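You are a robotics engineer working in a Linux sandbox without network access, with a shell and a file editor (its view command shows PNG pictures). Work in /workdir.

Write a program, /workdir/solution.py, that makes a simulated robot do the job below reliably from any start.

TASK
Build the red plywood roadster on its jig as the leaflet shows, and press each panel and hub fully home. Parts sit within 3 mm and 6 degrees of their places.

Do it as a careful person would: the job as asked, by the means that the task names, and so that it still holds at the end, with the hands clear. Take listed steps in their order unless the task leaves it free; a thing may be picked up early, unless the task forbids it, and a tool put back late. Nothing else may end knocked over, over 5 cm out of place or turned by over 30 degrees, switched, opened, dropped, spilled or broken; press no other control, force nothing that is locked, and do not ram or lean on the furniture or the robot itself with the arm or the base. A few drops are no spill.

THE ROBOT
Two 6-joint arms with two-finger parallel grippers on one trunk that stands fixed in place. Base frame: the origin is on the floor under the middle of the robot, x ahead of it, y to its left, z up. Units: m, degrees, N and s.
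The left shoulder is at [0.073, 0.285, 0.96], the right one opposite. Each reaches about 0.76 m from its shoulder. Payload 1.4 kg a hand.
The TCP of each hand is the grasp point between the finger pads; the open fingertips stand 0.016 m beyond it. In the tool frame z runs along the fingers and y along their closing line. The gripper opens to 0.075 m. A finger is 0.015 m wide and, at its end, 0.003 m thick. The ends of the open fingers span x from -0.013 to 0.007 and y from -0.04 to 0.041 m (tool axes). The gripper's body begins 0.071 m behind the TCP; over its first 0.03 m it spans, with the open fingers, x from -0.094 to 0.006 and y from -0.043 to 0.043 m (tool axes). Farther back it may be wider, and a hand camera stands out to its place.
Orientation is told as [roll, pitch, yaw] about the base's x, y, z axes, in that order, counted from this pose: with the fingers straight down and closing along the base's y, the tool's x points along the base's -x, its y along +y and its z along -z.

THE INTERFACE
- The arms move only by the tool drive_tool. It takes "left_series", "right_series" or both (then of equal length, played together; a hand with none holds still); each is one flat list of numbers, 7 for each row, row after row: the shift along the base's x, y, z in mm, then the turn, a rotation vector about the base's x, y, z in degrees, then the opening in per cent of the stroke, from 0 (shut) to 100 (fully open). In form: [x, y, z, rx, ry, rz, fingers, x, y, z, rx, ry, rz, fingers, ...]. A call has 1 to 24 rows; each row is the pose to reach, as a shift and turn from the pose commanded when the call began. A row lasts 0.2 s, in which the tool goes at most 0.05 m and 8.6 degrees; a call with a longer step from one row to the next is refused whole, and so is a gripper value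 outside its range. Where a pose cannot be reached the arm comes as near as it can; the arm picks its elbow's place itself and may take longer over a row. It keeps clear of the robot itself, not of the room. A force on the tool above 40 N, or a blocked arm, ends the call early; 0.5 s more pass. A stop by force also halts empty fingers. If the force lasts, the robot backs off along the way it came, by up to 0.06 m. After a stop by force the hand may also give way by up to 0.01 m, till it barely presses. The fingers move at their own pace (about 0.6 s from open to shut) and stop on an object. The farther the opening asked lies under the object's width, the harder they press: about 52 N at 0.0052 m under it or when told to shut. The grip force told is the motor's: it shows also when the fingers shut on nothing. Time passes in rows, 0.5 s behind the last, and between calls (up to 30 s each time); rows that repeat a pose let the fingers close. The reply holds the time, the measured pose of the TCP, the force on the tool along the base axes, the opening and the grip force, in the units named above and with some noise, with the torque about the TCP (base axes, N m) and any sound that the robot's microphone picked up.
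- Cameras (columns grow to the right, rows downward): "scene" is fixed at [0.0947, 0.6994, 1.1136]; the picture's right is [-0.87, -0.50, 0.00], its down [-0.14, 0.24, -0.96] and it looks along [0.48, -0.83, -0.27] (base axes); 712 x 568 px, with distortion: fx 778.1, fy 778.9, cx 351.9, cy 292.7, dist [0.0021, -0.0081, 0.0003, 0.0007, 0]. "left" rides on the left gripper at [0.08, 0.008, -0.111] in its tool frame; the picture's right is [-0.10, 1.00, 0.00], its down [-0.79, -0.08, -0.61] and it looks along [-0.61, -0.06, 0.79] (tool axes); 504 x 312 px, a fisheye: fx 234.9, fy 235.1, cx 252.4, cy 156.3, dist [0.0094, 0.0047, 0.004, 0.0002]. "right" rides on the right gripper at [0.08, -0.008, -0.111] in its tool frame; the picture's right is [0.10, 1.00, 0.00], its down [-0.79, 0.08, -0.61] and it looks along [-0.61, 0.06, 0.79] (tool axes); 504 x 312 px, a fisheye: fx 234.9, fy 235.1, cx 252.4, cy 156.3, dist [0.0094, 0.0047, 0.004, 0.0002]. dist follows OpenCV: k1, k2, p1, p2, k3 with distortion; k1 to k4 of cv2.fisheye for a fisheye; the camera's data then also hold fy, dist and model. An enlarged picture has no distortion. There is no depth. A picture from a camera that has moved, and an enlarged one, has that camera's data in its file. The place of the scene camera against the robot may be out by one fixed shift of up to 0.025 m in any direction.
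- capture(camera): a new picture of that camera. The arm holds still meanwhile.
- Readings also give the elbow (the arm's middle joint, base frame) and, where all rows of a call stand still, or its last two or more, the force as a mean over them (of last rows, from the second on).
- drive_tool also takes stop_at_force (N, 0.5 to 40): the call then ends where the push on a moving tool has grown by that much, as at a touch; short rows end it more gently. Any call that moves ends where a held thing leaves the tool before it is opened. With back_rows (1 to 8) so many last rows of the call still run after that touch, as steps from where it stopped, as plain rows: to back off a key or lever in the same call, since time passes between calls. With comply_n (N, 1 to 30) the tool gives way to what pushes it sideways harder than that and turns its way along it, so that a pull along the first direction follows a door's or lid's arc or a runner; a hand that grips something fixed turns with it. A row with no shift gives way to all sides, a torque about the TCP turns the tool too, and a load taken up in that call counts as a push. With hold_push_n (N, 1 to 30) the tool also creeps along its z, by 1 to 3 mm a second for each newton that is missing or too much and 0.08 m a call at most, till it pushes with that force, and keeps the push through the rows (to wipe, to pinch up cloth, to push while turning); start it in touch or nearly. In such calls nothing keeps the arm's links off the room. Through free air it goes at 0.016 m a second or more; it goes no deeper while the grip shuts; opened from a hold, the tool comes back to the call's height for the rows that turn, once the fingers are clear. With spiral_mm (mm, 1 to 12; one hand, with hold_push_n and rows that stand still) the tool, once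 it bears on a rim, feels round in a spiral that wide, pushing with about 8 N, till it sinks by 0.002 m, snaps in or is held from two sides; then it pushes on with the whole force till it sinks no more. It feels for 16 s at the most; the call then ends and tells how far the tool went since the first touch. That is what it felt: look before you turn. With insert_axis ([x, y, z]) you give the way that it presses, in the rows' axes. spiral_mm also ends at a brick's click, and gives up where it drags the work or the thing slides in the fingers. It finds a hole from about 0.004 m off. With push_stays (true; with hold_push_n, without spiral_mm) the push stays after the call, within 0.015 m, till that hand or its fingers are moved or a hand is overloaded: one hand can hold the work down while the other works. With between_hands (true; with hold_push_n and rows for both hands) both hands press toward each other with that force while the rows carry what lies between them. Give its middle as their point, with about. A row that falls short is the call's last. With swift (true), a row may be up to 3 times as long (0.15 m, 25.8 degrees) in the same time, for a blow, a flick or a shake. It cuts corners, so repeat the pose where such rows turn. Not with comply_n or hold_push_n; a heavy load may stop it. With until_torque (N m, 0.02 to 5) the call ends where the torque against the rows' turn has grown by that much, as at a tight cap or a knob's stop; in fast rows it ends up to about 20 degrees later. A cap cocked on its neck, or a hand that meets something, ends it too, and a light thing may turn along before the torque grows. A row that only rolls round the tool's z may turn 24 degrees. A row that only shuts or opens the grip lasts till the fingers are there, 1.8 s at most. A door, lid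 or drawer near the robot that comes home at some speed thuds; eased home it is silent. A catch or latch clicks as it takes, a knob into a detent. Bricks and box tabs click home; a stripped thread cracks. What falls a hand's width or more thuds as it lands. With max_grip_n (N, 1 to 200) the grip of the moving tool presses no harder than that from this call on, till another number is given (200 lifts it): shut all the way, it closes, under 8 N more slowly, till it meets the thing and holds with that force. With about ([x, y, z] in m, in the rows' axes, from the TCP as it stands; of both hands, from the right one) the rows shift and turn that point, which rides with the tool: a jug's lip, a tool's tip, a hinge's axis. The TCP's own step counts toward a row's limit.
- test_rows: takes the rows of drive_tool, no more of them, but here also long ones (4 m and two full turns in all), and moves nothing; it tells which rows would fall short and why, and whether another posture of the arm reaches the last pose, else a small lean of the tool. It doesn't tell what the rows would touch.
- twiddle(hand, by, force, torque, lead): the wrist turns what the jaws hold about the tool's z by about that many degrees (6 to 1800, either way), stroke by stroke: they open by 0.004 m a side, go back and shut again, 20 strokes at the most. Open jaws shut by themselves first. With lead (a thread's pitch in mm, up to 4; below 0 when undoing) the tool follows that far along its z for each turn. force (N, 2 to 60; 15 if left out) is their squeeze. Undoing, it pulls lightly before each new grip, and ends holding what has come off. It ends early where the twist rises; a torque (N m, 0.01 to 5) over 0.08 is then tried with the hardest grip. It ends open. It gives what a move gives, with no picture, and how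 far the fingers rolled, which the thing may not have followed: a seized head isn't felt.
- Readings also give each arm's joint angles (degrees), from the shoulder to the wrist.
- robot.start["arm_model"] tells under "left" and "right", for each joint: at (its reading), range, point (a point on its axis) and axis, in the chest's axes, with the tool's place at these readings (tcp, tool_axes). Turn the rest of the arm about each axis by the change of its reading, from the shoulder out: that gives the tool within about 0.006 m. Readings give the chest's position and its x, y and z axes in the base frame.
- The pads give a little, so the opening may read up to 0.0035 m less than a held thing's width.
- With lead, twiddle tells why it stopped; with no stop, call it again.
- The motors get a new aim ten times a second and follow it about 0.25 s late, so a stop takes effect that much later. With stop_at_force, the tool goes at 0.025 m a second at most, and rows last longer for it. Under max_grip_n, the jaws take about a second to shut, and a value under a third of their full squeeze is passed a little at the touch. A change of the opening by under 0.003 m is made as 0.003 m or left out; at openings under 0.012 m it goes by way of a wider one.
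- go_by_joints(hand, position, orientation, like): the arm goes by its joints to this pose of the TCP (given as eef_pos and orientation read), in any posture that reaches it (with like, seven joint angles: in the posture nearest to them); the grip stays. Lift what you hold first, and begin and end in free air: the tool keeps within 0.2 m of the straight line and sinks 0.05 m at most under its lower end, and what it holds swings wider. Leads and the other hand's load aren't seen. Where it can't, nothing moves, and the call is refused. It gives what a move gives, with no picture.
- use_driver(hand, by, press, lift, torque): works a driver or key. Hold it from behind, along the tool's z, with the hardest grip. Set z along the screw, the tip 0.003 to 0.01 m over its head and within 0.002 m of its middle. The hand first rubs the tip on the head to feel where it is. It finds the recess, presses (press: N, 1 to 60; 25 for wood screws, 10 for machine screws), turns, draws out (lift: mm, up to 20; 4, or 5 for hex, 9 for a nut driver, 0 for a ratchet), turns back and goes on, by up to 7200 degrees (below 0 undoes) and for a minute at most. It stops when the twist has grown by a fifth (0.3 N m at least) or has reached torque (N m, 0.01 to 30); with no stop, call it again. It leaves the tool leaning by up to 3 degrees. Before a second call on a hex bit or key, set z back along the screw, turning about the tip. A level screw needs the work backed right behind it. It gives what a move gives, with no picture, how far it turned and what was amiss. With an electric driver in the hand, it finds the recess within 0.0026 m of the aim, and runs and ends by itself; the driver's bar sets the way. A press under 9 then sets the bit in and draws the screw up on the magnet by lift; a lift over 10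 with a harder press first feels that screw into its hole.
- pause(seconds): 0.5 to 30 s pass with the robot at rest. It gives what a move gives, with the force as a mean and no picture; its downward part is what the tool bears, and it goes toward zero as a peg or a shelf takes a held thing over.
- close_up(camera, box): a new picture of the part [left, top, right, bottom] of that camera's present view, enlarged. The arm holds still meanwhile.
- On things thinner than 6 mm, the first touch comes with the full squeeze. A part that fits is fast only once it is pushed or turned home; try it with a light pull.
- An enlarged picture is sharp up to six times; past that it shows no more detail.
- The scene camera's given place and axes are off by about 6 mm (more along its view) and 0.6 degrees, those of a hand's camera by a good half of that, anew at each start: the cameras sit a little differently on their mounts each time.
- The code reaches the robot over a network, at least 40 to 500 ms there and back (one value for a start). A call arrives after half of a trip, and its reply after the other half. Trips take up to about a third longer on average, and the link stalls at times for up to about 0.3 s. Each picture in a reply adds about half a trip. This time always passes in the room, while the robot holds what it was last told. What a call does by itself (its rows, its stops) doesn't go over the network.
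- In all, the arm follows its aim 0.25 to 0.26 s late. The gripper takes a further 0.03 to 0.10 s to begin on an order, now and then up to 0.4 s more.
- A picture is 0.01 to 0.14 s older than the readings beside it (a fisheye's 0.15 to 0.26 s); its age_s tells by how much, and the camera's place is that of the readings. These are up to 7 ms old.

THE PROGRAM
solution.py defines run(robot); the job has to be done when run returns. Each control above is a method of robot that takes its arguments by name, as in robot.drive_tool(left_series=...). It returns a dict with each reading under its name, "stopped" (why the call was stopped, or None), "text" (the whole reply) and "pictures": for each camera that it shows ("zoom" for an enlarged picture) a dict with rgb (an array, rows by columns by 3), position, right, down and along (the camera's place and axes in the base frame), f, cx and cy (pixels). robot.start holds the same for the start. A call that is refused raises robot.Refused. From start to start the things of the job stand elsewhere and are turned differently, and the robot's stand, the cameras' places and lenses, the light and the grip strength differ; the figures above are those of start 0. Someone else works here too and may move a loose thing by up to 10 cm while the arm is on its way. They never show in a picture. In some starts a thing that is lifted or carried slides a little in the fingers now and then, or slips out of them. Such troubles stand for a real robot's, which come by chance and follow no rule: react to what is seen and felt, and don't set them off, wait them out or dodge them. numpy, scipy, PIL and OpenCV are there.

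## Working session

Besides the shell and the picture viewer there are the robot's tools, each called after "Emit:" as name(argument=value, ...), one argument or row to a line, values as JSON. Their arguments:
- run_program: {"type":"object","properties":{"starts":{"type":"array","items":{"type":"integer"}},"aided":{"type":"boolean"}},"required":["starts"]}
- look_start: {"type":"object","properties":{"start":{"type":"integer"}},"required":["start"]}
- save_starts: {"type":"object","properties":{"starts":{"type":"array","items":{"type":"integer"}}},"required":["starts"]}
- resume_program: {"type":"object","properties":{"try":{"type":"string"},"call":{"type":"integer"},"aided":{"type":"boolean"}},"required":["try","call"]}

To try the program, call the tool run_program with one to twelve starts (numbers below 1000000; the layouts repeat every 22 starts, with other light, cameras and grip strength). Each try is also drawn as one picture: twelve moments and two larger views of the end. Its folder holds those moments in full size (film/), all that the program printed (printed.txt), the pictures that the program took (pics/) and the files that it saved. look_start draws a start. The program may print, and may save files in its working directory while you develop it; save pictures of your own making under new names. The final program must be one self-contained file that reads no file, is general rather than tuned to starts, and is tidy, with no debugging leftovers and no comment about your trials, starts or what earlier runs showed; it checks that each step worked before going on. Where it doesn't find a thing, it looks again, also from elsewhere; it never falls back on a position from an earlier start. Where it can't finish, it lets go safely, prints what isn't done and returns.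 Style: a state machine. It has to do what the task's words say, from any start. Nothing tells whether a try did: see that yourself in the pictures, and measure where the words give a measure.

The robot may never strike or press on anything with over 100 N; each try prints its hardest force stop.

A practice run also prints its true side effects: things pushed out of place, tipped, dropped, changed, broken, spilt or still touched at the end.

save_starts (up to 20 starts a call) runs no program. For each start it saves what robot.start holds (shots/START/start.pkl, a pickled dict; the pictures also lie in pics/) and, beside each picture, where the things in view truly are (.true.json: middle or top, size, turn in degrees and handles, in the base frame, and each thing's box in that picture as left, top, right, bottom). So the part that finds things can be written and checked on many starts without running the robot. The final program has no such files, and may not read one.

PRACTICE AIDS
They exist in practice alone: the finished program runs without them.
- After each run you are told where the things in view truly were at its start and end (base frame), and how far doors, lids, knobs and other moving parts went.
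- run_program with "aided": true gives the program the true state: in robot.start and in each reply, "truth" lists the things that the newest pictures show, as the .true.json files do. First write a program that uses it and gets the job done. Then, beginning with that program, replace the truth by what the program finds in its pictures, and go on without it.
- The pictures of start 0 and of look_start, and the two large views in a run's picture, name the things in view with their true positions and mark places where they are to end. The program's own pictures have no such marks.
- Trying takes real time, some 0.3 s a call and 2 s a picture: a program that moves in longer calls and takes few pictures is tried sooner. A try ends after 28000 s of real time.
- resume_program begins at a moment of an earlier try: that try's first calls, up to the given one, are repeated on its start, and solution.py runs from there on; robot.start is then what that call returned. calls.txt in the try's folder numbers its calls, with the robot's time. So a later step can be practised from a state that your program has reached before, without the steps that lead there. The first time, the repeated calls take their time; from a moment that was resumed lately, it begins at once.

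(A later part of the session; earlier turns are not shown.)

Emit:
run_program(
  starts=[22,24,34,1,9,19,14,6],
)

```text
start 22: the program ran to its end; ended at 1265 s after 981 calls; force stops 0; side effects: none; picture: runs/037_start22/film.png
truly, at the start (base frame, m): black road wheel middle [0.416, -0.23, 0.775], turned -89.0 degrees; black road wheel middle [0.417, -0.32, 0.775], turned -89.0 degrees; black road wheel middle [0.458, -0.229, 0.775], turned -89.0 degrees; black road wheel middle [0.459, -0.319, 0.775], turned -89.0 degrees; red body side middle [0.579, 0.184, 0.767], turned -164.0 degrees; red body side middle [0.619, 0.196, 0.767], turned -164.0 degrees; black radiator middle [0.416, 0.25, 0.775], turned -98.0 degrees; red tailboard middle [0.403, 0.151, 0.775], turned -98.0 degrees; pale cross wall middle [0.454, 0.244, 0.775], turned -98.0 degrees; pale cross wall middle [0.44, 0.145, 0.775], turned -98.0 degrees; big windscreen middle [0.491, 0.189, 0.791], turned -98.0 degrees; striped engine cover middle [0.678, -0.229, 0.757], turned -111.0 degrees; red rear deck middle [0.543, -0.265, 0.757], turned -67.0 degrees; pale hub middle [0.374, -0.186, 0.76], turned 91.0 degrees; pale hub middle [0.374, -0.246, 0.76], turned 91.0 degrees; pale hub middle [0.375, -0.306, 0.76], turned 91.0 degrees
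truly, at the end (base frame, m): black road wheel middle [0.578, -0.002, 0.773], turned 179.0 degrees; black road wheel middle [0.577, -0.098, 0.773], turned -1.0 degrees; black road wheel middle [0.436, -0.096, 0.773], turned 180.0 degrees; black road wheel middle [0.438, -0.001, 0.773], turned -1.0 degrees; red body side middle [0.515, -0.017, 0.786], turned -91.0 degrees; red body side middle [0.514, -0.083, 0.786], turned -91.0 degrees; black radiator middle [0.404, -0.048, 0.789], turned -91.0 degrees; red tailboard middle [0.61, -0.051, 0.789], turned -91.0 degrees; pale cross wall middle [0.471, -0.049, 0.789], turned -91.0 degrees; pale cross wall middle [0.553, -0.05, 0.789], turned -91.0 degrees; big windscreen middle [0.499, -0.049, 0.805], turned -91.0 degrees; striped engine cover middle [0.438, -0.049, 0.813], turned -91.0 degrees; red rear deck middle [0.583, -0.05, 0.813], turned -91.0 degrees; pale hub middle [0.375, -0.186, 0.76], turned -89.0 degrees; pale hub middle [0.375, -0.246, 0.76], turned -89.0 degrees; pale hub middle [0.405, -0.48, 0.743], turned -151.0 degrees
Setback in offer: the rear left hub is out of sight
Setback in offer: the rear left hub is out of sight
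Setback in offer: the rear left hub is out of sight
calls 981 real 1374 sim 1264.9

start 24: the program ran to its end; ended at 1003 s after 757 calls; force stops 0; side effects: none; picture: runs/037_start24/film.png
truly, at the start (base frame, m): black road wheel middle [0.484, -0.094, 0.775], turned -96.0 degrees; black road wheel middle [0.474, -0.184, 0.775], turned -96.0 degrees; black road wheel middle [0.525, -0.099, 0.775], turned -96.0 degrees; black road wheel middle [0.516, -0.188, 0.775], turned -96.0 degrees; red body side middle [0.649, 0.36, 0.767], turned -174.0 degrees; red body side middle [0.691, 0.364, 0.767], turned -174.0 degrees; black radiator middle [0.44, 0.461, 0.775], turned -89.0 degrees; red tailboard middle [0.443, 0.361, 0.775], turned -89.0 degrees; pale cross wall middle [0.478, 0.462, 0.775], turned -89.0 degrees; pale cross wall middle [0.48, 0.362, 0.775], turned -89.0 degrees; big windscreen middle [0.524, 0.413, 0.791], turned -89.0 degrees; striped engine cover middle [0.671, -0.082, 0.757], turned -127.0 degrees; red rear deck middle [0.74, -0.218, 0.757], turned -113.0 degrees; pale hub middle [0.447, -0.045, 0.76], turned 84.0 degrees; pale hub middle [0.44, -0.105, 0.76], turned 84.0 degrees; pale hub middle [0.434, -0.165, 0.76], turned 84.0 degrees
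truly, at the end (base frame, m): black road wheel middle [0.484, -0.094, 0.775], turned -96.0 degrees; black road wheel middle [0.474, -0.184, 0.775], turned -96.0 degrees; black road wheel middle [0.525, -0.099, 0.775], turned -96.0 degrees; black road wheel middle [0.516, -0.188, 0.775], turned -96.0 degrees; red body side middle [0.564, 0.133, 0.786], turned -88.0 degrees; red body side middle [0.566, 0.067, 0.786], turned -88.0 degrees; black radiator middle [0.455, 0.097, 0.789], turned -88.0 degrees; red tailboard middle [0.661, 0.103, 0.789], turned -88.0 degrees; pale cross wall middle [0.604, 0.101, 0.789], turned -88.0 degrees; pale cross wall middle [0.522, 0.099, 0.789], turned -88.0 degrees; big windscreen middle [0.523, 0.413, 0.791], turned -89.0 degrees; striped engine cover middle [0.671, -0.082, 0.757], turned -127.0 degrees; red rear deck middle [0.634, 0.102, 0.813], turned -88.0 degrees; pale hub middle [0.447, -0.045, 0.76], turned 84.0 degrees; pale hub middle [0.44, -0.105, 0.76], turned 84.0 degrees; pale hub middle [0.434, -0.165, 0.76], turned 84.0 degrees
Setback in pick: the left arm cannot reach that far
Setback in pick: the left arm cannot reach that far
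calls 757 real 1022 sim 1003.3

start 34: the program ran to its end; ended at 1818 s after 1351 calls; force stops 0; side effects: none; picture: runs/037_start34/film.png
truly, at the start (base frame, m): black road wheel middle [0.437, -0.156, 0.775], turned -88.0 degrees; black road wheel middle [0.44, -0.246, 0.775], turned -88.0 degrees; black road wheel middle [0.479, -0.155, 0.775], turned -88.0 degrees; black road wheel middle [0.482, -0.245, 0.775], turned -88.0 degrees; red body side middle [0.554, 0.191, 0.767], turned 179.0 degrees; red body side middle [0.596, 0.19, 0.767], turned 179.0 degrees; black radiator middle [0.365, 0.356, 0.775], turned -87.0 degrees; red tailboard middle [0.37, 0.256, 0.775], turned -87.0 degrees; pale cross wall middle [0.403, 0.358, 0.775], turned -87.0 degrees; pale cross wall middle [0.408, 0.258, 0.775], turned -87.0 degrees; big windscreen middle [0.45, 0.31, 0.791], turned -87.0 degrees; striped engine cover middle [0.604, -0.158, 0.757], turned -98.0 degrees; red rear deck middle [0.604, -0.327, 0.757], turned -87.0 degrees; pale hub middle [0.393, -0.113, 0.76], turned 92.0 degrees; pale hub middle [0.395, -0.173, 0.76], turned 92.0 degrees; pale hub middle [0.397, -0.233, 0.76], turned 92.0 degrees
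truly, at the end (base frame, m): black road wheel middle [0.577, 0.048, 0.773], turned 0.0 degrees; black road wheel middle [0.577, -0.047, 0.773], turned 0.0 degrees; black road wheel middle [0.437, -0.047, 0.773], turned 179.0 degrees; black road wheel middle [0.437, 0.048, 0.773], turned 180.0 degrees; red body side middle [0.514, 0.034, 0.786], turned -90.0 degrees; red body side middle [0.514, -0.032, 0.786], turned -90.0 degrees; black radiator middle [0.404, 0.001, 0.789], turned -90.0 degrees; red tailboard middle [0.61, 0.001, 0.789], turned -90.0 degrees; pale cross wall middle [0.471, 0.001, 0.789], turned -90.0 degrees; pale cross wall middle [0.553, 0.001, 0.789], turned -90.0 degrees; big windscreen middle [0.499, 0.001, 0.805], turned -90.0 degrees; striped engine cover middle [0.438, 0.001, 0.813], turned -90.0 degrees; red rear deck middle [0.583, 0.001, 0.813], turned -90.0 degrees; pale hub middle [0.396, -0.112, 0.76], turned 91.0 degrees; pale hub middle [0.397, -0.173, 0.76], turned 91.0 degrees; pale hub middle [0.399, -0.232, 0.76], turned 92.0 degrees
Setback in insert: the rear left wheel does not go in
Setback in pick: the left arm stopped: time: 1745.2
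Setback in pick: the left arm stopped: time: 1817.5
calls 1351 real 1896 sim 1817.5

start 1: the program ran to its end; ended at 1639 s after 1001 calls; force stops 0; side effects: none; picture: runs/037_start1/film.png
truly, at the start (base frame, m): black road wheel middle [0.427, -0.11, 0.775], turned -83.0 degrees; black road wheel middle [0.438, -0.2, 0.775], turned -83.0 degrees; black road wheel middle [0.469, -0.105, 0.775], turned -83.0 degrees; black road wheel middle [0.48, -0.194, 0.775], turned -83.0 degrees; red body side middle [0.618, 0.289, 0.767], turned -168.0 degrees; red body side middle [0.659, 0.298, 0.767], turned -168.0 degrees; black radiator middle [0.394, 0.355, 0.775], turned -83.0 degrees; red tailboard middle [0.405, 0.256, 0.775], turned -83.0 degrees; pale cross wall middle [0.432, 0.359, 0.775], turned -83.0 degrees; pale cross wall middle [0.443, 0.26, 0.775], turned -83.0 degrees; big windscreen middle [0.482, 0.315, 0.791], turned -83.0 degrees; striped engine cover middle [0.667, -0.096, 0.757], turned -106.0 degrees; red rear deck middle [0.704, -0.195, 0.757], turned -108.0 degrees; pale hub middle [0.38, -0.071, 0.76], turned 97.0 degrees; pale hub middle [0.387, -0.13, 0.76], turned 97.0 degrees; pale hub middle [0.395, -0.19, 0.76], turned 97.0 degrees
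truly, at the end (base frame, m): black road wheel middle [0.427, -0.11, 0.775], turned -83.0 degrees; black road wheel middle [0.438, -0.2, 0.775], turned -83.0 degrees; black road wheel middle [0.469, -0.105, 0.775], turned -83.0 degrees; black road wheel middle [0.48, -0.194, 0.775], turned -83.0 degrees; red body side middle [0.515, 0.133, 0.786], turned -91.0 degrees; red body side middle [0.514, 0.067, 0.786], turned -91.0 degrees; black radiator middle [0.405, 0.101, 0.789], turned -91.0 degrees; red tailboard middle [0.611, 0.098, 0.789], turned -91.0 degrees; pale cross wall middle [0.472, 0.1, 0.789], turned -91.0 degrees; pale cross wall middle [0.554, 0.099, 0.789], turned -91.0 degrees; big windscreen middle [0.498, 0.297, 0.797], turned -89.0 degrees; striped engine cover middle [0.438, 0.101, 0.813], turned -91.0 degrees; red rear deck middle [0.583, 0.099, 0.813], turned -91.0 degrees; pale hub middle [0.38, -0.071, 0.76], turned 97.0 degrees; pale hub middle [0.387, -0.13, 0.76], turned 97.0 degrees; pale hub middle [0.395, -0.19, 0.76], turned 97.0 degrees
Setback in pick: the fingers missed the windscreen
Setback in survey: not found: panel rack
Setback in survey: not found: panel rack
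Setback in survey: not found: panel rack
Setback in survey: not found: panel rack
Setback in survey: not found: panel rack
Setback in survey: not found: panel rack
Setback in survey: not found: panel rack
Not done: windscreen, rear left wheel, rear right wheel, front left wheel, front right wheel, rear left hub, r
calls 1001 real 1393 sim 1635.3

start 9: the program ran to its end; ended at 787 s after 634 calls; force stops 0; side effects: none; picture: runs/037_start9/film.png
truly, at the start (base frame, m): black road wheel middle [0.422, -0.095, 0.775], turned -81.0 degrees; black road wheel middle [0.437, -0.183, 0.775], turned -81.0 degrees; black road wheel middle [0.464, -0.088, 0.775], turned -81.0 degrees; black road wheel middle [0.478, -0.177, 0.775], turned -81.0 degrees; red body side middle [0.633, 0.382, 0.767], turned -176.0 degrees; red body side middle [0.675, 0.385, 0.767], turned -176.0 degrees; black radiator middle [0.399, 0.344, 0.775], turned -80.0 degrees; red tailboard middle [0.416, 0.245, 0.775], turned -80.0 degrees; pale cross wall middle [0.436, 0.35, 0.775], turned -80.0 degrees; pale cross wall middle [0.453, 0.252, 0.775], turned -80.0 degrees; big windscreen middle [0.489, 0.309, 0.791], turned -80.0 degrees; striped engine cover middle [0.618, -0.005, 0.757], turned -115.0 degrees; red rear deck middle [0.588, -0.256, 0.757], turned -101.0 degrees; pale hub middle [0.374, -0.057, 0.76], turned 99.0 degrees; pale hub middle [0.383, -0.116, 0.76], turned 99.0 degrees; pale hub middle [0.393, -0.176, 0.76], turned 99.0 degrees
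truly, at the end (base frame, m): black road wheel middle [0.422, -0.095, 0.775], turned -81.0 degrees; black road wheel middle [0.437, -0.183, 0.775], turned -81.0 degrees; black road wheel middle [0.464, -0.088, 0.775], turned -81.0 degrees; black road wheel middle [0.478, -0.177, 0.775], turned -81.0 degrees; red body side middle [0.516, 0.133, 0.786], turned -90.0 degrees; red body side middle [0.515, 0.067, 0.786], turned -90.0 degrees; black radiator middle [0.406, 0.1, 0.789], turned -90.0 degrees; red tailboard middle [0.612, 0.1, 0.789], turned -90.0 degrees; pale cross wall middle [0.473, 0.1, 0.789], turned -90.0 degrees; pale cross wall middle [0.555, 0.1, 0.789], turned -90.0 degrees; big windscreen middle [0.488, 0.309, 0.791], turned -80.0 degrees; striped engine cover middle [0.618, -0.005, 0.757], turned -115.0 degrees; red rear deck middle [0.585, 0.1, 0.813], turned -90.0 degrees; pale hub middle [0.374, -0.057, 0.76], turned 99.0 degrees; pale hub middle [0.383, -0.116, 0.76], turned 99.0 degrees; pale hub middle [0.393, -0.176, 0.76], turned 99.0 degrees
Setback in pick: the left arm cannot reach that far
Setback in pick: the left arm cannot reach that far
calls 634 real 846 sim 786.8

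start 19: the program ran to its end; ended at 1631 s after 1325 calls; force stops 0; side effects: none; picture: runs/037_start19/film.png
truly, at the start (base frame, m): black road wheel middle [0.496, -0.281, 0.775], turned -88.0 degrees; black road wheel middle [0.499, -0.371, 0.775], turned -88.0 degrees; black road wheel middle [0.538, -0.279, 0.775], turned -88.0 degrees; black road wheel middle [0.541, -0.369, 0.775], turned -88.0 degrees; red body side middle [0.677, 0.13, 0.767], turned 175.0 degrees; red body side middle [0.718, 0.126, 0.767], turned 175.0 degrees; black radiator middle [0.458, 0.169, 0.775], turned -98.0 degrees; red tailboard middle [0.443, 0.07, 0.775], turned -98.0 degrees; pale cross wall middle [0.496, 0.163, 0.775], turned -98.0 degrees; pale cross wall middle [0.481, 0.064, 0.775], turned -98.0 degrees; big windscreen middle [0.532, 0.107, 0.791], turned -98.0 degrees; striped engine cover middle [0.688, -0.217, 0.757], turned -65.0 degrees; red rear deck middle [0.714, -0.33, 0.757], turned -97.0 degrees; pale hub middle [0.452, -0.238, 0.76], turned 92.0 degrees; pale hub middle [0.454, -0.298, 0.76], turned 92.0 degrees; pale hub middle [0.457, -0.358, 0.76], turned 92.0 degrees
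truly, at the end (base frame, m): black road wheel middle [0.626, -0.15, 0.773], turned -2.0 degrees; black road wheel middle [0.63, -0.056, 0.773], turned 178.0 degrees; black road wheel middle [0.49, -0.05, 0.773], turned -2.0 degrees; black road wheel middle [0.486, -0.145, 0.773], turned 178.0 degrees; red body side middle [0.564, -0.133, 0.786], turned -92.0 degrees; red body side middle [0.566, -0.067, 0.786], turned -92.0 degrees; black radiator middle [0.455, -0.096, 0.789], turned -92.0 degrees; red tailboard middle [0.661, -0.104, 0.789], turned -92.0 degrees; pale cross wall middle [0.522, -0.099, 0.789], turned -92.0 degrees; pale cross wall middle [0.604, -0.102, 0.789], turned -92.0 degrees; big windscreen middle [0.55, -0.1, 0.805], turned -92.0 degrees; striped engine cover middle [0.489, -0.098, 0.813], turned -92.0 degrees; red rear deck middle [0.634, -0.103, 0.813], turned -92.0 degrees; pale hub middle [0.454, -0.238, 0.76], turned 92.0 degrees; pale hub middle [0.792, -0.026, 0.753], turned 18.0 degrees; pale hub middle [0.458, -0.359, 0.76], turned -88.0 degrees
Setback in insert: the rear left hub does not go in
Setback in search: the hub is nowhere to be seen
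calls 1325 real 1750 sim 1624.7

start 14: the program ran to its end; ended at 1691 s after 1256 calls; force stops 0; side effects: none; picture: runs/037_start14/film.png
truly, at the start (base frame, m): black road wheel middle [0.42, -0.099, 0.775], turned -77.0 degrees; black road wheel middle [0.44, -0.186, 0.775], turned -77.0 degrees; black road wheel middle [0.461, -0.089, 0.775], turned -77.0 degrees; black road wheel middle [0.481, -0.177, 0.775], turned -77.0 degrees; red body side middle [0.586, 0.274, 0.767], turned -164.0 degrees; red body side middle [0.627, 0.285, 0.767], turned -164.0 degrees; black radiator middle [0.415, 0.322, 0.775], turned -98.0 degrees; red tailboard middle [0.401, 0.223, 0.775], turned -98.0 degrees; pale cross wall middle [0.452, 0.316, 0.775], turned -98.0 degrees; pale cross wall middle [0.439, 0.217, 0.775], turned -98.0 degrees; big windscreen middle [0.49, 0.261, 0.791], turned -98.0 degrees; striped engine cover middle [0.638, -0.073, 0.757], turned -97.0 degrees; red rear deck middle [0.629, -0.167, 0.757], turned -116.0 degrees; pale hub middle [0.37, -0.064, 0.76], turned 103.0 degrees; pale hub middle [0.383, -0.123, 0.76], turned 103.0 degrees; pale hub middle [0.396, -0.181, 0.76], turned 103.0 degrees
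truly, at the end (base frame, m): black road wheel middle [0.576, 0.1, 0.773], turned 2.0 degrees; black road wheel middle [0.58, 0.005, 0.773], turned 2.0 degrees; black road wheel middle [0.437, 0.094, 0.773], turned 2.0 degrees; black road wheel middle [0.44, -0.001, 0.773], turned 2.0 degrees; red body side middle [0.514, 0.083, 0.786], turned -88.0 degrees; red body side middle [0.516, 0.017, 0.786], turned -88.0 degrees; black radiator middle [0.405, 0.046, 0.79], turned -88.0 degrees; red tailboard middle [0.611, 0.054, 0.79], turned -88.0 degrees; pale cross wall middle [0.554, 0.052, 0.79], turned -88.0 degrees; pale cross wall middle [0.472, 0.048, 0.79], turned -88.0 degrees; big windscreen middle [0.5, 0.049, 0.806], turned -88.0 degrees; striped engine cover middle [0.439, 0.047, 0.813], turned -88.0 degrees; red rear deck middle [0.584, 0.053, 0.813], turned -88.0 degrees; pale hub middle [0.409, -0.031, 0.753], turned 103.0 degrees; pale hub middle [0.576, 0.107, 0.774], turned -172.0 degrees; pale hub middle [0.398, -0.182, 0.76], turned -77.0 degrees
Setback in offer: the left arm stopped: stopped in row 8 (left hand): the held thing left the tool; the comman
Setback in search: the hub is nowhere to be seen
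calls 1256 real 1753 sim 1684.0

start 6: the program ran to its end; ended at 2043 s after 1497 calls; force stops 0; side effects: none; picture: runs/037_start6/film.png
truly, at the start (base frame, m): black road wheel middle [0.461, -0.199, 0.775], turned -87.0 degrees; black road wheel middle [0.465, -0.289, 0.775], turned -87.0 degrees; black road wheel middle [0.503, -0.197, 0.775], turned -87.0 degrees; black road wheel middle [0.507, -0.287, 0.775], turned -87.0 degrees; red body side middle [0.642, 0.22, 0.767], turned 169.0 degrees; red body side middle [0.683, 0.212, 0.767], turned 169.0 degrees; black radiator middle [0.462, 0.301, 0.775], turned -98.0 degrees; red tailboard middle [0.448, 0.202, 0.775], turned -98.0 degrees; pale cross wall middle [0.499, 0.296, 0.775], turned -98.0 degrees; pale cross wall middle [0.486, 0.197, 0.775], turned -98.0 degrees; big windscreen middle [0.537, 0.241, 0.791], turned -98.0 degrees; striped engine cover middle [0.615, -0.179, 0.757], turned -109.0 degrees; red rear deck middle [0.744, -0.3, 0.757], turned -125.0 degrees; pale hub middle [0.417, -0.156, 0.76], turned 93.0 degrees; pale hub middle [0.42, -0.216, 0.76], turned 93.0 degrees; pale hub middle [0.422, -0.276, 0.76], turned 93.0 degrees
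truly, at the end (base frame, m): black road wheel middle [0.628, 0.046, 0.774], turned 0.0 degrees; black road wheel middle [0.628, -0.048, 0.773], turned 180.0 degrees; black road wheel middle [0.487, -0.047, 0.773], turned 180.0 degrees; black road wheel middle [0.488, 0.047, 0.773], turned 180.0 degrees; red body side middle [0.564, -0.034, 0.786], turned -90.0 degrees; red body side middle [0.564, 0.032, 0.786], turned -90.0 degrees; black radiator middle [0.454, 0.0, 0.789], turned -90.0 degrees; red tailboard middle [0.66, -0.001, 0.789], turned -90.0 degrees; pale cross wall middle [0.603, -0.001, 0.789], turned -90.0 degrees; pale cross wall middle [0.521, -0.001, 0.789], turned -90.0 degrees; big windscreen middle [0.549, -0.001, 0.805], turned -90.0 degrees; striped engine cover middle [0.488, 0.0, 0.813], turned -90.0 degrees; red rear deck middle [0.633, -0.001, 0.813], turned -90.0 degrees; pale hub middle [0.628, 0.053, 0.774], turned -1.0 degrees; pale hub middle [0.487, -0.054, 0.774], turned 0.0 degrees; pale hub middle [0.627, -0.055, 0.774], turned 180.0 degrees
Setback in insert: the tailboard does not go in
The roadster is built.
calls 1497 real 2140 sim 2042.8
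```

```bash
cd /workdir; wc -l src/*; ls runs | tail -20
```

```text
    97 src/10_geometry.py
   248 src/20_solids.py
   141 src/30_models.py
   208 src/40_vision.py
    73 src/45_search.py
    71 src/47_stray.py
    99 src/50_world.py
    81 src/55_kinematics.py
   303 src/60_arm.py
   300 src/70_planner.py
   220 src/80_cell.py
   482 src/90_job.py
  2323 total
030_start8
031_start3
032_start3
033_start5
034_start0
034_start12
034_start16
034_start2
034_start3
034_start7
035_start7
036_start7
037_start1
037_start14
037_start19
037_start22
037_start24
037_start34
037_start6
037_start9
```

```bash
cd /workdir; cat src/90_job.py
```

```text
# --------------------------------------------------------------------------------------------------------------- job

HOVER, LIFT, PATIENCE = 4.0, 45.0, 7
PUSHES = (14, 20, 26, 32, 39, 46)
LEVEL_TOLERANCE = spread((0.5, 1.5, 0.7), (2.5, 1.0, 2.5))


class Job(Cell):
    """The state machine. Each state is a method that returns the name of the next one."""

    def __init__(self, robot):
        super().__init__(robot)
        self.state, self.places, self.built = "survey", leaflet(), {}
        self.car = self.stubs = self.place = self.part = self.route = self.home = None
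        self.setbacks, self.shuffles, self.pressers = 0, 0, []

    def run(self):
        while self.state:
            self.step()

    def step(self):
        try:
            self.state = getattr(self, self.state)()
        except (Trouble, ValueError, cv2.error) as trouble:
            print(f"Setback in {self.state}: {trouble}")
            self.setbacks += 1
            endings = {"give_up": "finish", "finish": "report"}
            self.state = endings.get(self.state, "recover" if self.setbacks <= PATIENCE else "give_up")

    # What is known of the part in hand

    @property
    def arm(self):
        return self.route[0].arm

    @property
    def way(self):
        return self.car.pose[:3, :3] @ self.place.way

    def seat(self, height):
        """The part's pose at a height before its home."""
        return self.car.pose @ shift(-self.place.way * height) @ self.home

    def misfit(self):
        """How the part lies against its home, in the car's axes."""
        return difference(inverse(self.car.pose) @ self.part.pose, self.home)

    def height(self):
        return -self.misfit()[:3] @ self.place.way

    def choose_home(self, pose):
        self.home = min(self.place.poses, key=lambda home: norm(difference(self.car.pose @ home, pose)))

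    def engaged(self):
        """Whether the part has found its slots or its stub."""
        misfit = self.misfit()
        return (self.height() < self.place.entry - 1.5 and norm(square_to(self.place.way, misfit[:3])) < 4
                and norm(misfit[3:]) < 20)

    def stages(self):
        """Offsets from home: where the part is let go, where it is lined up, and where it arrives over the car."""
        before = -self.way * (self.place.entry + HOVER)
        return [-self.way * self.place.loose, before, before + (60 * Z - 6 * self.way if self.place.level else 35 * Z)]

    def source(self, pose, way=-Z, push=None):
        return Site([pose], [0 * way, -20 * way, -LIFT * way], self.obstacles(self.part), push=push)

    def target(self, spare=0):
        """The part's place on the car, with so many mm of reach to spare."""
        stages = self.stages() + [self.stages()[-1] + spare * X] * (spare > 0)
        return Site(self.car.pose @ np.array(self.place.poses), stages, self.obstacles(self.part), 3,
                    None if self.place.kind == "wheel" else self.way)

    # Looking

    def watch(self, arm, landmarks, points, wide=False):
        """Looks at the part and the landmarks near it from the hand and from aside. Tells whether the part was seen."""
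        views = [arm.view()] if wide else []
        views += [self.rig.overseer.view(points), arm.view(points)]
        return [self.follow(views, body) for body in [*landmarks, self.part]][-1]

    def unsettle(self, amount):
        """Allows for the part having slid in the fingers, by about so many mm."""
        self.world.shake(self.part, self.part.carrier.pose @ shift(PINCH), (amount, 0.1, amount),
                         amount * np.array([0.7, 2.3, 0.7]))

    def observe(self, wide=False):
        """Looks at the part and the car."""
        arm, part = self.arm, self.part
        self.world.blur(arm.play, 0.8, 0.3)
        self.world.blur(self.car, 0.1, (0.15, 0.15, 0.6 if self.place.level else 0.15))
        if part.carrier is arm.tool:
            self.unsettle(1 if wide else 0.3)
        return self.watch(arm, [self.car], np.vstack([part.probes, apply(self.seat(0), part.shape.probes)]), wide)

    # Handling

    def take(self, hold, way, landmarks, pose):
        """Brings the open fingers along a way to the part, whose pose a function tells, and shuts them on it."""
        part, arm, grasp = self.part, hold.arm, hold.grasp
        way = square_to((pose() @ grasp.approach)[:3, 1], way)

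        def goal(back):
            return shift(-way * back) @ pose() @ grasp.approach

        arm.grip(grasp.opening)
        self.travel(arm, arm.joints_for(goal(LIFT)))
        if not self.watch(arm, landmarks, part.probes, True):
            raise Trouble(f"the {part.name} is not where it was")
        arm.way_out = [-20 * way, (20 - LIFT) * way]
        arm.move(goal(20))
        arm.servo(goal(20), spread((4, max(grasp.opening - grasp.width, 6) / 4, 4), (2, 3, 2), arm.tool.pose))
        arm.move(goal(3), speed=30)
        self.watch(arm, landmarks, widened(apply(goal(0), [PINCH]), 32))
        arm.servo(goal(0), spread((1.3, 1.0, 1.1), (1.5, 2, 1.5), arm.tool.pose))
        arm.grip(0)
        note("== width", arm.width, grasp.width, difference(arm.tool.pose, goal(0)))
        if abs(arm.width + 0.8 - grasp.width) > 3:
            raise Trouble(f"the fingers missed the {part.name}")
        local = inverse(arm.tool.pose) @ part.pose @ grasp.approach @ inverse(grasp.pose)
        local = twist(np.r_[0, 0, 0, np.degrees(np.cross(local[:3, :3] @ grasp.pose[:3, 1], Y))], PINCH) @ local
        local = shift(0, -apply(local, grasp.pose[:3, 3])[1], 0) @ local
        self.world.put(part, arm.tool, arm.tool.pose @ local)
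        self.unsettle(1)

    def release(self, arm):
        """Opens the fingers no wider than there is room for, and takes them away."""
        grasp = next((hold.grasp for hold in self.route or [] if hold.arm is arm), None)
        if grasp and arm.way_out:
            arm.grip(max(arm.opening, min(grasp.width + 6, grasp.opening)))
        arm.leave()

    def line_up(self):
        """Brings the part just before its first gate."""
        place = self.place
        tolerance = spread((0.8, 1.2, 0.8) if place.level else (1, 1, 3), (1.2, 0.9, 0.7 + place.level))
        for _ in range(3):
            if not self.observe():
                raise Trouble(f"the {place.name} is out of sight")
            if self.arm.servo(self.seat(place.entry + HOVER - place.level), tolerance, self.part, 5) == 0:
                break

    def bear(self, poses, force):
        """Takes the part through some poses under a light push."""
        aims = self.arm.bearing(poses, force, self.part, LEVEL_TOLERANCE if self.place.level else None)
        self.arm.send(aims[1:] + aims[-1:] * 2)

    def advance(self, height, force):
        self.bear(line(self.part.pose, self.seat(height), 15), force * self.way)

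    def sweep(self, reach, drag, force):
        """Slides the part over its seat and on by a reach, under a push and against a drag. Tells how short it fell."""
        reach, middle = self.car.pose[:3, :3] @ reach, self.seat(self.height())
        end = shift(reach) @ middle
        poses = line(self.part.pose, middle, 8) if norm(difference(middle, self.part.pose)) > 1 else []
        self.bear([self.part.pose] + poses + line(middle, end, 5), force * self.way + drag * unit(reach))
        return (end - self.part.pose)[:3, 3] @ unit(reach)

    def pass_gate(self, gate, axis):
        level = self.place.level
        if self.height() > gate + 10:
            self.arm.move(self.seat(gate + 4), self.part, 30)
        self.advance(min(self.height(), gate) - 4, 0.01)
        drag = 0.5
        for attempt in range(8):
            self.observe()
            note("  gate", gate, self.misfit().round(1), self.arm.force)
            if self.height() < gate - 2:
                return
            if level and abs(self.misfit()[2]) > 1.4:
                self.arm.move(self.seat(gate + HOVER - 1), self.part, 30)
                self.line_up()
                self.advance(gate - 4, 0.01)
                continue
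            if level and self.height() < gate - 0.6 and attempt % 3 < 2:
                lift = -np.sign(self.misfit()[2]) * (-1) ** (attempt // 3)
                self.arm.send(self.arm.bearing([self.arm.tool.pose] * 4, 5 * self.way + (2 + attempt % 3) * lift * Z))
                self.arm.relax()
                note("  chamfer", lift, self.misfit().round(1), self.arm.force)
                continue
            sense = -np.sign(self.misfit()[:3] @ axis)
            short = self.sweep(sense * (1.0 + 0.3 * attempt) * axis, drag, 2 - 0.5 * level)
            note("  swept", sense, drag, self.misfit().round(1), self.arm.force)
            self.advance(self.height() - 2, 2.5 - 0.5 * level)
            drag = np.clip(drag + 0.2 * short, 0, 3)
        raise Trouble(f"the {self.place.name} does not go in")

    def put_down(self, arm):
        """Lays what an arm holds on a free spot of the table, as flat as the grasp allows."""
        part, obstacles = arm.load[0], self.obstacles()[1:]
        normal = (part.local @ part.shape.slabs[0].pose)[:3, 2]
        leans = [turn(angle * axis) @ DOWN for angle in (0, 25, -25, 45, -45) for axis in (X, Y)]
        leans.sort(key=lambda lean: -abs(lean[2, :3] @ normal))
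        for lean, x, y in itertools.product(leans, (340, 400, 460, 520), (300, 400, 200, 480, 100)):
            tool = shift(x, y * arm.side, 0) @ turn(heading((x - SHOULDER[0], arm.side * (y - SHOULDER[1]))) * Z) @ lean
            bodies = arm.ghost.at(tool, arm.width + 8) + [Body(part.name, part.shape, part.local, arm.ghost.tool)]
            lowest = [body.probes[:, 2].min() for body in bodies]
            tool[2, 3] = TABLE_HEIGHT + 1.5 - min(lowest)
            arm.ghost.at(tool, arm.width)
            if (lowest[-1] < min(lowest) + 6 and clearance(bodies, obstacles, 25) >= 25
                    and slack(arm.joints_for(np.array([tool, shift(LIFT * Z) @ tool]))).min() > 5):
                self.travel(arm, arm.joints_for(shift(LIFT * Z) @ tool))
                arm.move(tool, speed=30)
                self.world.put(part, self.world.table, part.pose, 5, 10)
                arm.grip(arm.width + 8)
                arm.withdraw(-LIFT * tool[:3, 2], 30)
                return
        raise Trouble(f"there is no room to put the {part.name} down")

    # The states

    def survey(self):
        self.look_round()
        if self.missing():
            raise Trouble("not found: " + ", ".join(self.missing()))
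        if self.car is None:
            self.car, = self.world.carried(self.found["jig"])
            self.stubs = self.world.add(Body("stubs", None, carrier=self.car))
        return "choose"

    def choose(self):
        """Chooses the next place, the part for it and the way to bring it there. A stray part comes first."""
        place = next((place for place in self.places if place not in self.built), None)
        if place is None:
            return "finish"
        if place is not self.place:
            self.place, self.setbacks, self.shuffles = place, 0, 0
        stock = self.world.carried(self.world.table) or [
            part for holder in self.found.values() for part in self.world.carried(holder) if part.name == place.kind]
        options, spare = [], (10 if self.shuffles else 25) * (place.kind == "hub")
        for self.part in stock:
            route = best_route(self.rig, self.part, self.source(self.part.pose), self.target(spare))
            options.append((route_cost(route), self.part, route))
        cost, self.part, self.route = min(options, key=lambda option: option[0])
        if self.route is None:
            raise Trouble(f"the {place.name} is out of reach")
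        note("==", place.name, round(cost, 1), [hold.arm.name for hold in self.route])
        self.rig.snapped, self.pressers, grasp = False, [], self.route[0].grasp
        return "spin" if place.kind == "hub" and grasp.approach is not grasp.pose else "pick"

    def shuffle(self):
        """Counts the moves that only serve to get another grasp, lest they go on for ever."""
        self.shuffles += 1
        if self.shuffles % 6 == 0:
            raise Trouble(f"no grasp on the {self.part.name} will do")

    def spin(self):
        """Turns a hub in its pocket, so that the arm will reach the car with a grasp across its level diameter."""
        self.shuffle()
        part, rack, grasp = self.part, self.part.carrier, self.route[0].grasp
        spun = part.local @ grasp.approach @ inverse(grasp.pose)
        start, end = self.source(part.pose), self.source(rack.pose @ spun)
        holds = [hold for arm in self.rig.arms for hold in end.holds(arm, PASSING["hub"], 1, start)]
        if not holds:
            raise Trouble("the hub is out of reach")
        self.route = [min(holds, key=lambda hold: hold.cost)]
        arm = self.arm
        self.rest(self.rig.other(arm))
        self.take(self.route[0], -Z, [rack], lambda: part.pose)
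        arm.move(rack.pose @ spun, part, 45)
        self.world.put(part, rack, rack.pose @ spun, 0.7, (1, 5, 1))
        self.release(arm)
        self.watch(arm, [rack], part.probes)
        note("spun", difference(spun, part.usual), difference(part.local, spun))
        part.usual = part.local
        return "choose"

    def pick(self):
        holder = self.part.carrier
        self.rest(self.rig.other(self.arm))
        self.arm.synchronise()
        self.take(self.route[0], -Z, [holder] if holder in self.found.values() else [], lambda: self.part.pose)
        if holder in self.found.values():
            self.world.blur(holder, (5, 5, 0), (0, 0, 2))
        if self.part.name == "hub":
            self.world.blur(self.part, 0.5, (1, 6, 1))
        self.arm.way_out = [20 * Z, (LIFT - 20) * Z]
        self.arm.leave()
        return "carry"

    def carry(self):
        """Sees how the part has come to lie in the fingers, and plans the rest of its way from that."""
        arm, part, planned = self.arm, self.part, self.route[0].grasp
        if not self.watch(arm, [], part.probes):
            raise Trouble(f"the {part.name} is out of sight")
        grasp = Grasp(inverse(part.local), planned.width, (planned.opening - planned.width) / 2, 0, fit=planned.fit)
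        note("held off plan by", difference(grasp.pose, planned.pose))
        target = self.target()
        route = best_route(self.rig, part, None, target, Hold(arm, grasp, None, 0))
        slip = difference(grasp.pose @ shift(PINCH), planned.pose @ shift(PINCH))
        in_reach = len(self.route) > 2 or np.isfinite(target.costs(arm, [grasp]).min())
        if norm(slip[:3]) < 2.5 and norm(slip[3:]) < 8 and in_reach:
            route = min(route, self.route, key=lambda way: route_cost(way) + 2 * (way is self.route))
        if route is None:
            raise Trouble(f"the {part.name} cannot be brought to its place as it is held")
        note([hold.arm.name for hold in route], route_cost(route))
        self.route = route
        return "offer" if len(route) == 2 else "hand_over"

    def hand_over(self):
        self.shuffle()
        given, taken = self.route[:2]
        giver, part = given.arm, self.part
        self.rest(taken.arm)
        self.travel(giver, giver.joints_for(taken.pose, part))
        self.unsettle(1)
        self.watch(giver, [], part.probes)
        self.take(taken, (part.pose @ taken.grasp.pose)[:3, 2], [], lambda: part.pose)
        self.route, taken.arm.way_out = self.route[1:], []
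        giver.way_out = [-BACK_OFF * giver.tool.pose[:3, 2]]
        giver.grip(given.grasp.opening)
        giver.leave()
        self.rest(giver)
        return "carry"

    def offer(self):
        arm, place, part = self.arm, self.place, self.part
        self.choose_home(self.route[-1].pose)
        self.rest(self.rig.other(arm))
        self.travel(arm, arm.joints_for(shift(self.stages()[-1]) @ self.seat(0), part))
        self.observe(True)
        arm.way_out = [LIFT * Z]
        arm.move(self.seat(place.entry + HOVER + 1), part)
        self.line_up()
        return "insert"

    def insert(self):
        arm, place = self.arm, self.place
        arm.way_out = [-self.way * (place.entry + HOVER), LIFT * Z]
        for gate, axis in place.gates:
            if self.height() > gate - 2:
                self.pass_gate(gate, axis)
        if place.level and self.height() > 2:
            arm.move(self.seat(2), self.part, 20)
        self.advance(self.height() - 3 if place.level else 0, 1.5 if place.kind == "wheel" else 2.5)
        self.observe()
        note("  gate end", self.misfit().round(1), arm.force)
        if place.kind != "hub":
            arm.way_out = [LIFT * Z]
        central = abs(apply(self.route[0].grasp.pose, PINCH)[0]) < 45
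        return "press" if central and place.kind != "wheel" else "let_go"

    def press(self):
        """Pushes harder and harder, till the part snaps home."""
        arm, push = self.arm, self.car.pose[:3, :3] @ self.place.push
        self.pressers.append(arm)
        for force in PUSHES[:len(self.pressers) + 3]:
            light, hard = (arm.bearing([arm.tool.pose], amount * push)[0] for amount in (2, force))
            if self.rig.snapped or not arm.can_aim([hard]):
                break
            try:
                arm.send([*np.linspace(light, hard, 4), hard, hard, hard, *np.linspace(hard, light, 4)[1:], light])
            except Trouble:
                if arm.empty:
                    break
            note("== push", force, self.rig.snapped, self.misfit().round(1), arm.width)
        self.world.loosen(self.car, *CAR_PLAY, 0.5)
        return "square_up" if self.rig.snapped and self.place is self.places[-1] else "let_go"

    def square_up(self):
        """Sets the car straight again in the play of its jig, by the last hub."""
        car, part = self.car, self.part
        self.arm.relax()
        for _ in range(4):
            self.observe()
            askew = difference(car.usual, car.local)
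            note("askew", askew)
            if abs(askew[5]) < 0.6:
                break
            middle = car.carrier.pose @ car.usual
            self.bear(line(part.pose, moved(part.pose, difference(middle @ self.home, self.seat(0))), 6),
                      0.7 * np.sign(askew[5]) * np.cross(Z, unit(self.home[:3, 3])))
            self.arm.relax()
            self.world.loosen(car, *CAR_PLAY, 0.5)
        return "let_go"

    def let_go(self):
        arm, part, place = self.arm, self.part, self.place
        if not arm.empty:
            arm.relax()
            self.observe()
        self.world.put(part, self.stubs if place.level else self.car,
                       self.seat(0 if self.rig.snapped else max(self.height(), 1)), 0.1, 0.1)
        self.release(arm)
        return "check"

    def check(self):
        """Sees whether the part is home, has to be pressed again or has got lost."""
        part, place = self.part, self.place
        self.world.loosen(self.car, *CAR_PLAY, 0.85)
        if not self.rig.snapped:
            self.world.blur(part, (1, 2, 1) if place.level else 1.5, 5 if place.level else 2)
        seen = self.observe(True)
        note("== final", place.name, seen, self.rig.snapped, self.misfit().round(1))
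        if not self.rig.snapped and not (seen and self.engaged()):
            return "search"
        if self.rig.snapped or place.kind == "wheel" and self.height() < 3:
            self.built[place], part.pose = part, self.seat(0)
            return "choose"
        if len(self.pressers) > 4:
            print(f"The {place.name} does not snap home.")
            return "give_up"
        return "regrasp"

    def regrasp(self):
        """Takes a part that is in its place but not home anew, with a grasp that is chosen for pushing."""
        place, hub = self.place, self.place.kind == "hub"
        site = self.source(self.seat(self.height()), self.way if hub else -Z, None if place.kind == "wheel" else self.way)
        choices = GRASPS[place.kind] + PRESSING.get(place.kind, [])
        holds = [hold for arm in self.rig.arms for hold in site.holds(arm, choices, 1)]
        if not holds:
            raise Trouble(f"the {place.name} is out of reach")
        self.route = [min(holds, key=lambda hold: hold.cost + 2 * self.pressers.count(hold.arm))]
        note("== again", self.arm.name, self.route[0].cost)
        self.rest(self.rig.other(self.arm))
        self.take(self.route[0], self.way if hub else -Z, [self.car], lambda: self.seat(self.height()))
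        self.observe()
        return "insert"

    def recover(self):
        """Gets the hands clear after a setback, and goes on from where the part is now."""
        part, lost = self.part, False
        for arm in self.rig.arms:
            if arm.load and (arm.empty or self.rig.snapped):
                lost = not self.rig.snapped
                self.world.put(part, self.world.table if lost else self.stubs if self.place.level else self.car,
                               part.pose if lost else self.seat(0))
        for arm in sorted(self.rig.arms, key=lambda arm: len(arm.load)):
            arm.leave() if arm.load else self.release(arm)
        if self.car is None or part is None or self.missing():
            return "survey"
        if part.carrier.name == "tool":
            if self.setbacks not in (3, 6):
                self.unsettle(2)
                return "carry"
            self.put_down(self.arm)
        if part.carrier in (self.car, self.stubs):
            return "check"
        if "rack" in part.carrier.name and self.setbacks % 2:
            self.mislay(part.carrier)
            self.part = None
            return "survey"
        return "search"

    def search(self):
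        """Finds a part that has slipped, fallen or been moved."""
        part, guesses = self.part, [self.part.pose]
        for arm in self.rig.arms:
            arm.grip(0)
            if not arm.empty and self.route and arm is self.arm:
                self.world.put(part, arm.tool, arm.tool.pose @ inverse(self.route[0].grasp.pose))
                self.unsettle(3)
                return "carry"
        if self.home is not None and norm(self.misfit()[:3]) < self.place.entry + 15:
            guesses.append(self.seat(1.5))
        if not self.seek(part, guesses):
            raise Trouble(f"the {part.name} is nowhere to be seen")
        self.choose_home(part.pose)
        if self.engaged():
            self.world.put(part, self.stubs if self.place.level else self.car, part.pose, 1, 2)
            return "regrasp"
        return "choose"

    def give_up(self):
        for arm in self.rig.arms:
            arm.leave()
            if arm.load and not arm.empty:
                self.put_down(arm)
        return "finish"

    def finish(self):
        for arm in self.rig.arms:
            self.rest(arm)
        return "report"

    def report(self):
        undone = [place.name for place in self.places if place not in self.built]
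        print("Not done: " + ", ".join(undone) if undone else "The roadster is built.")


def run(robot):
    Job(robot).run()
```

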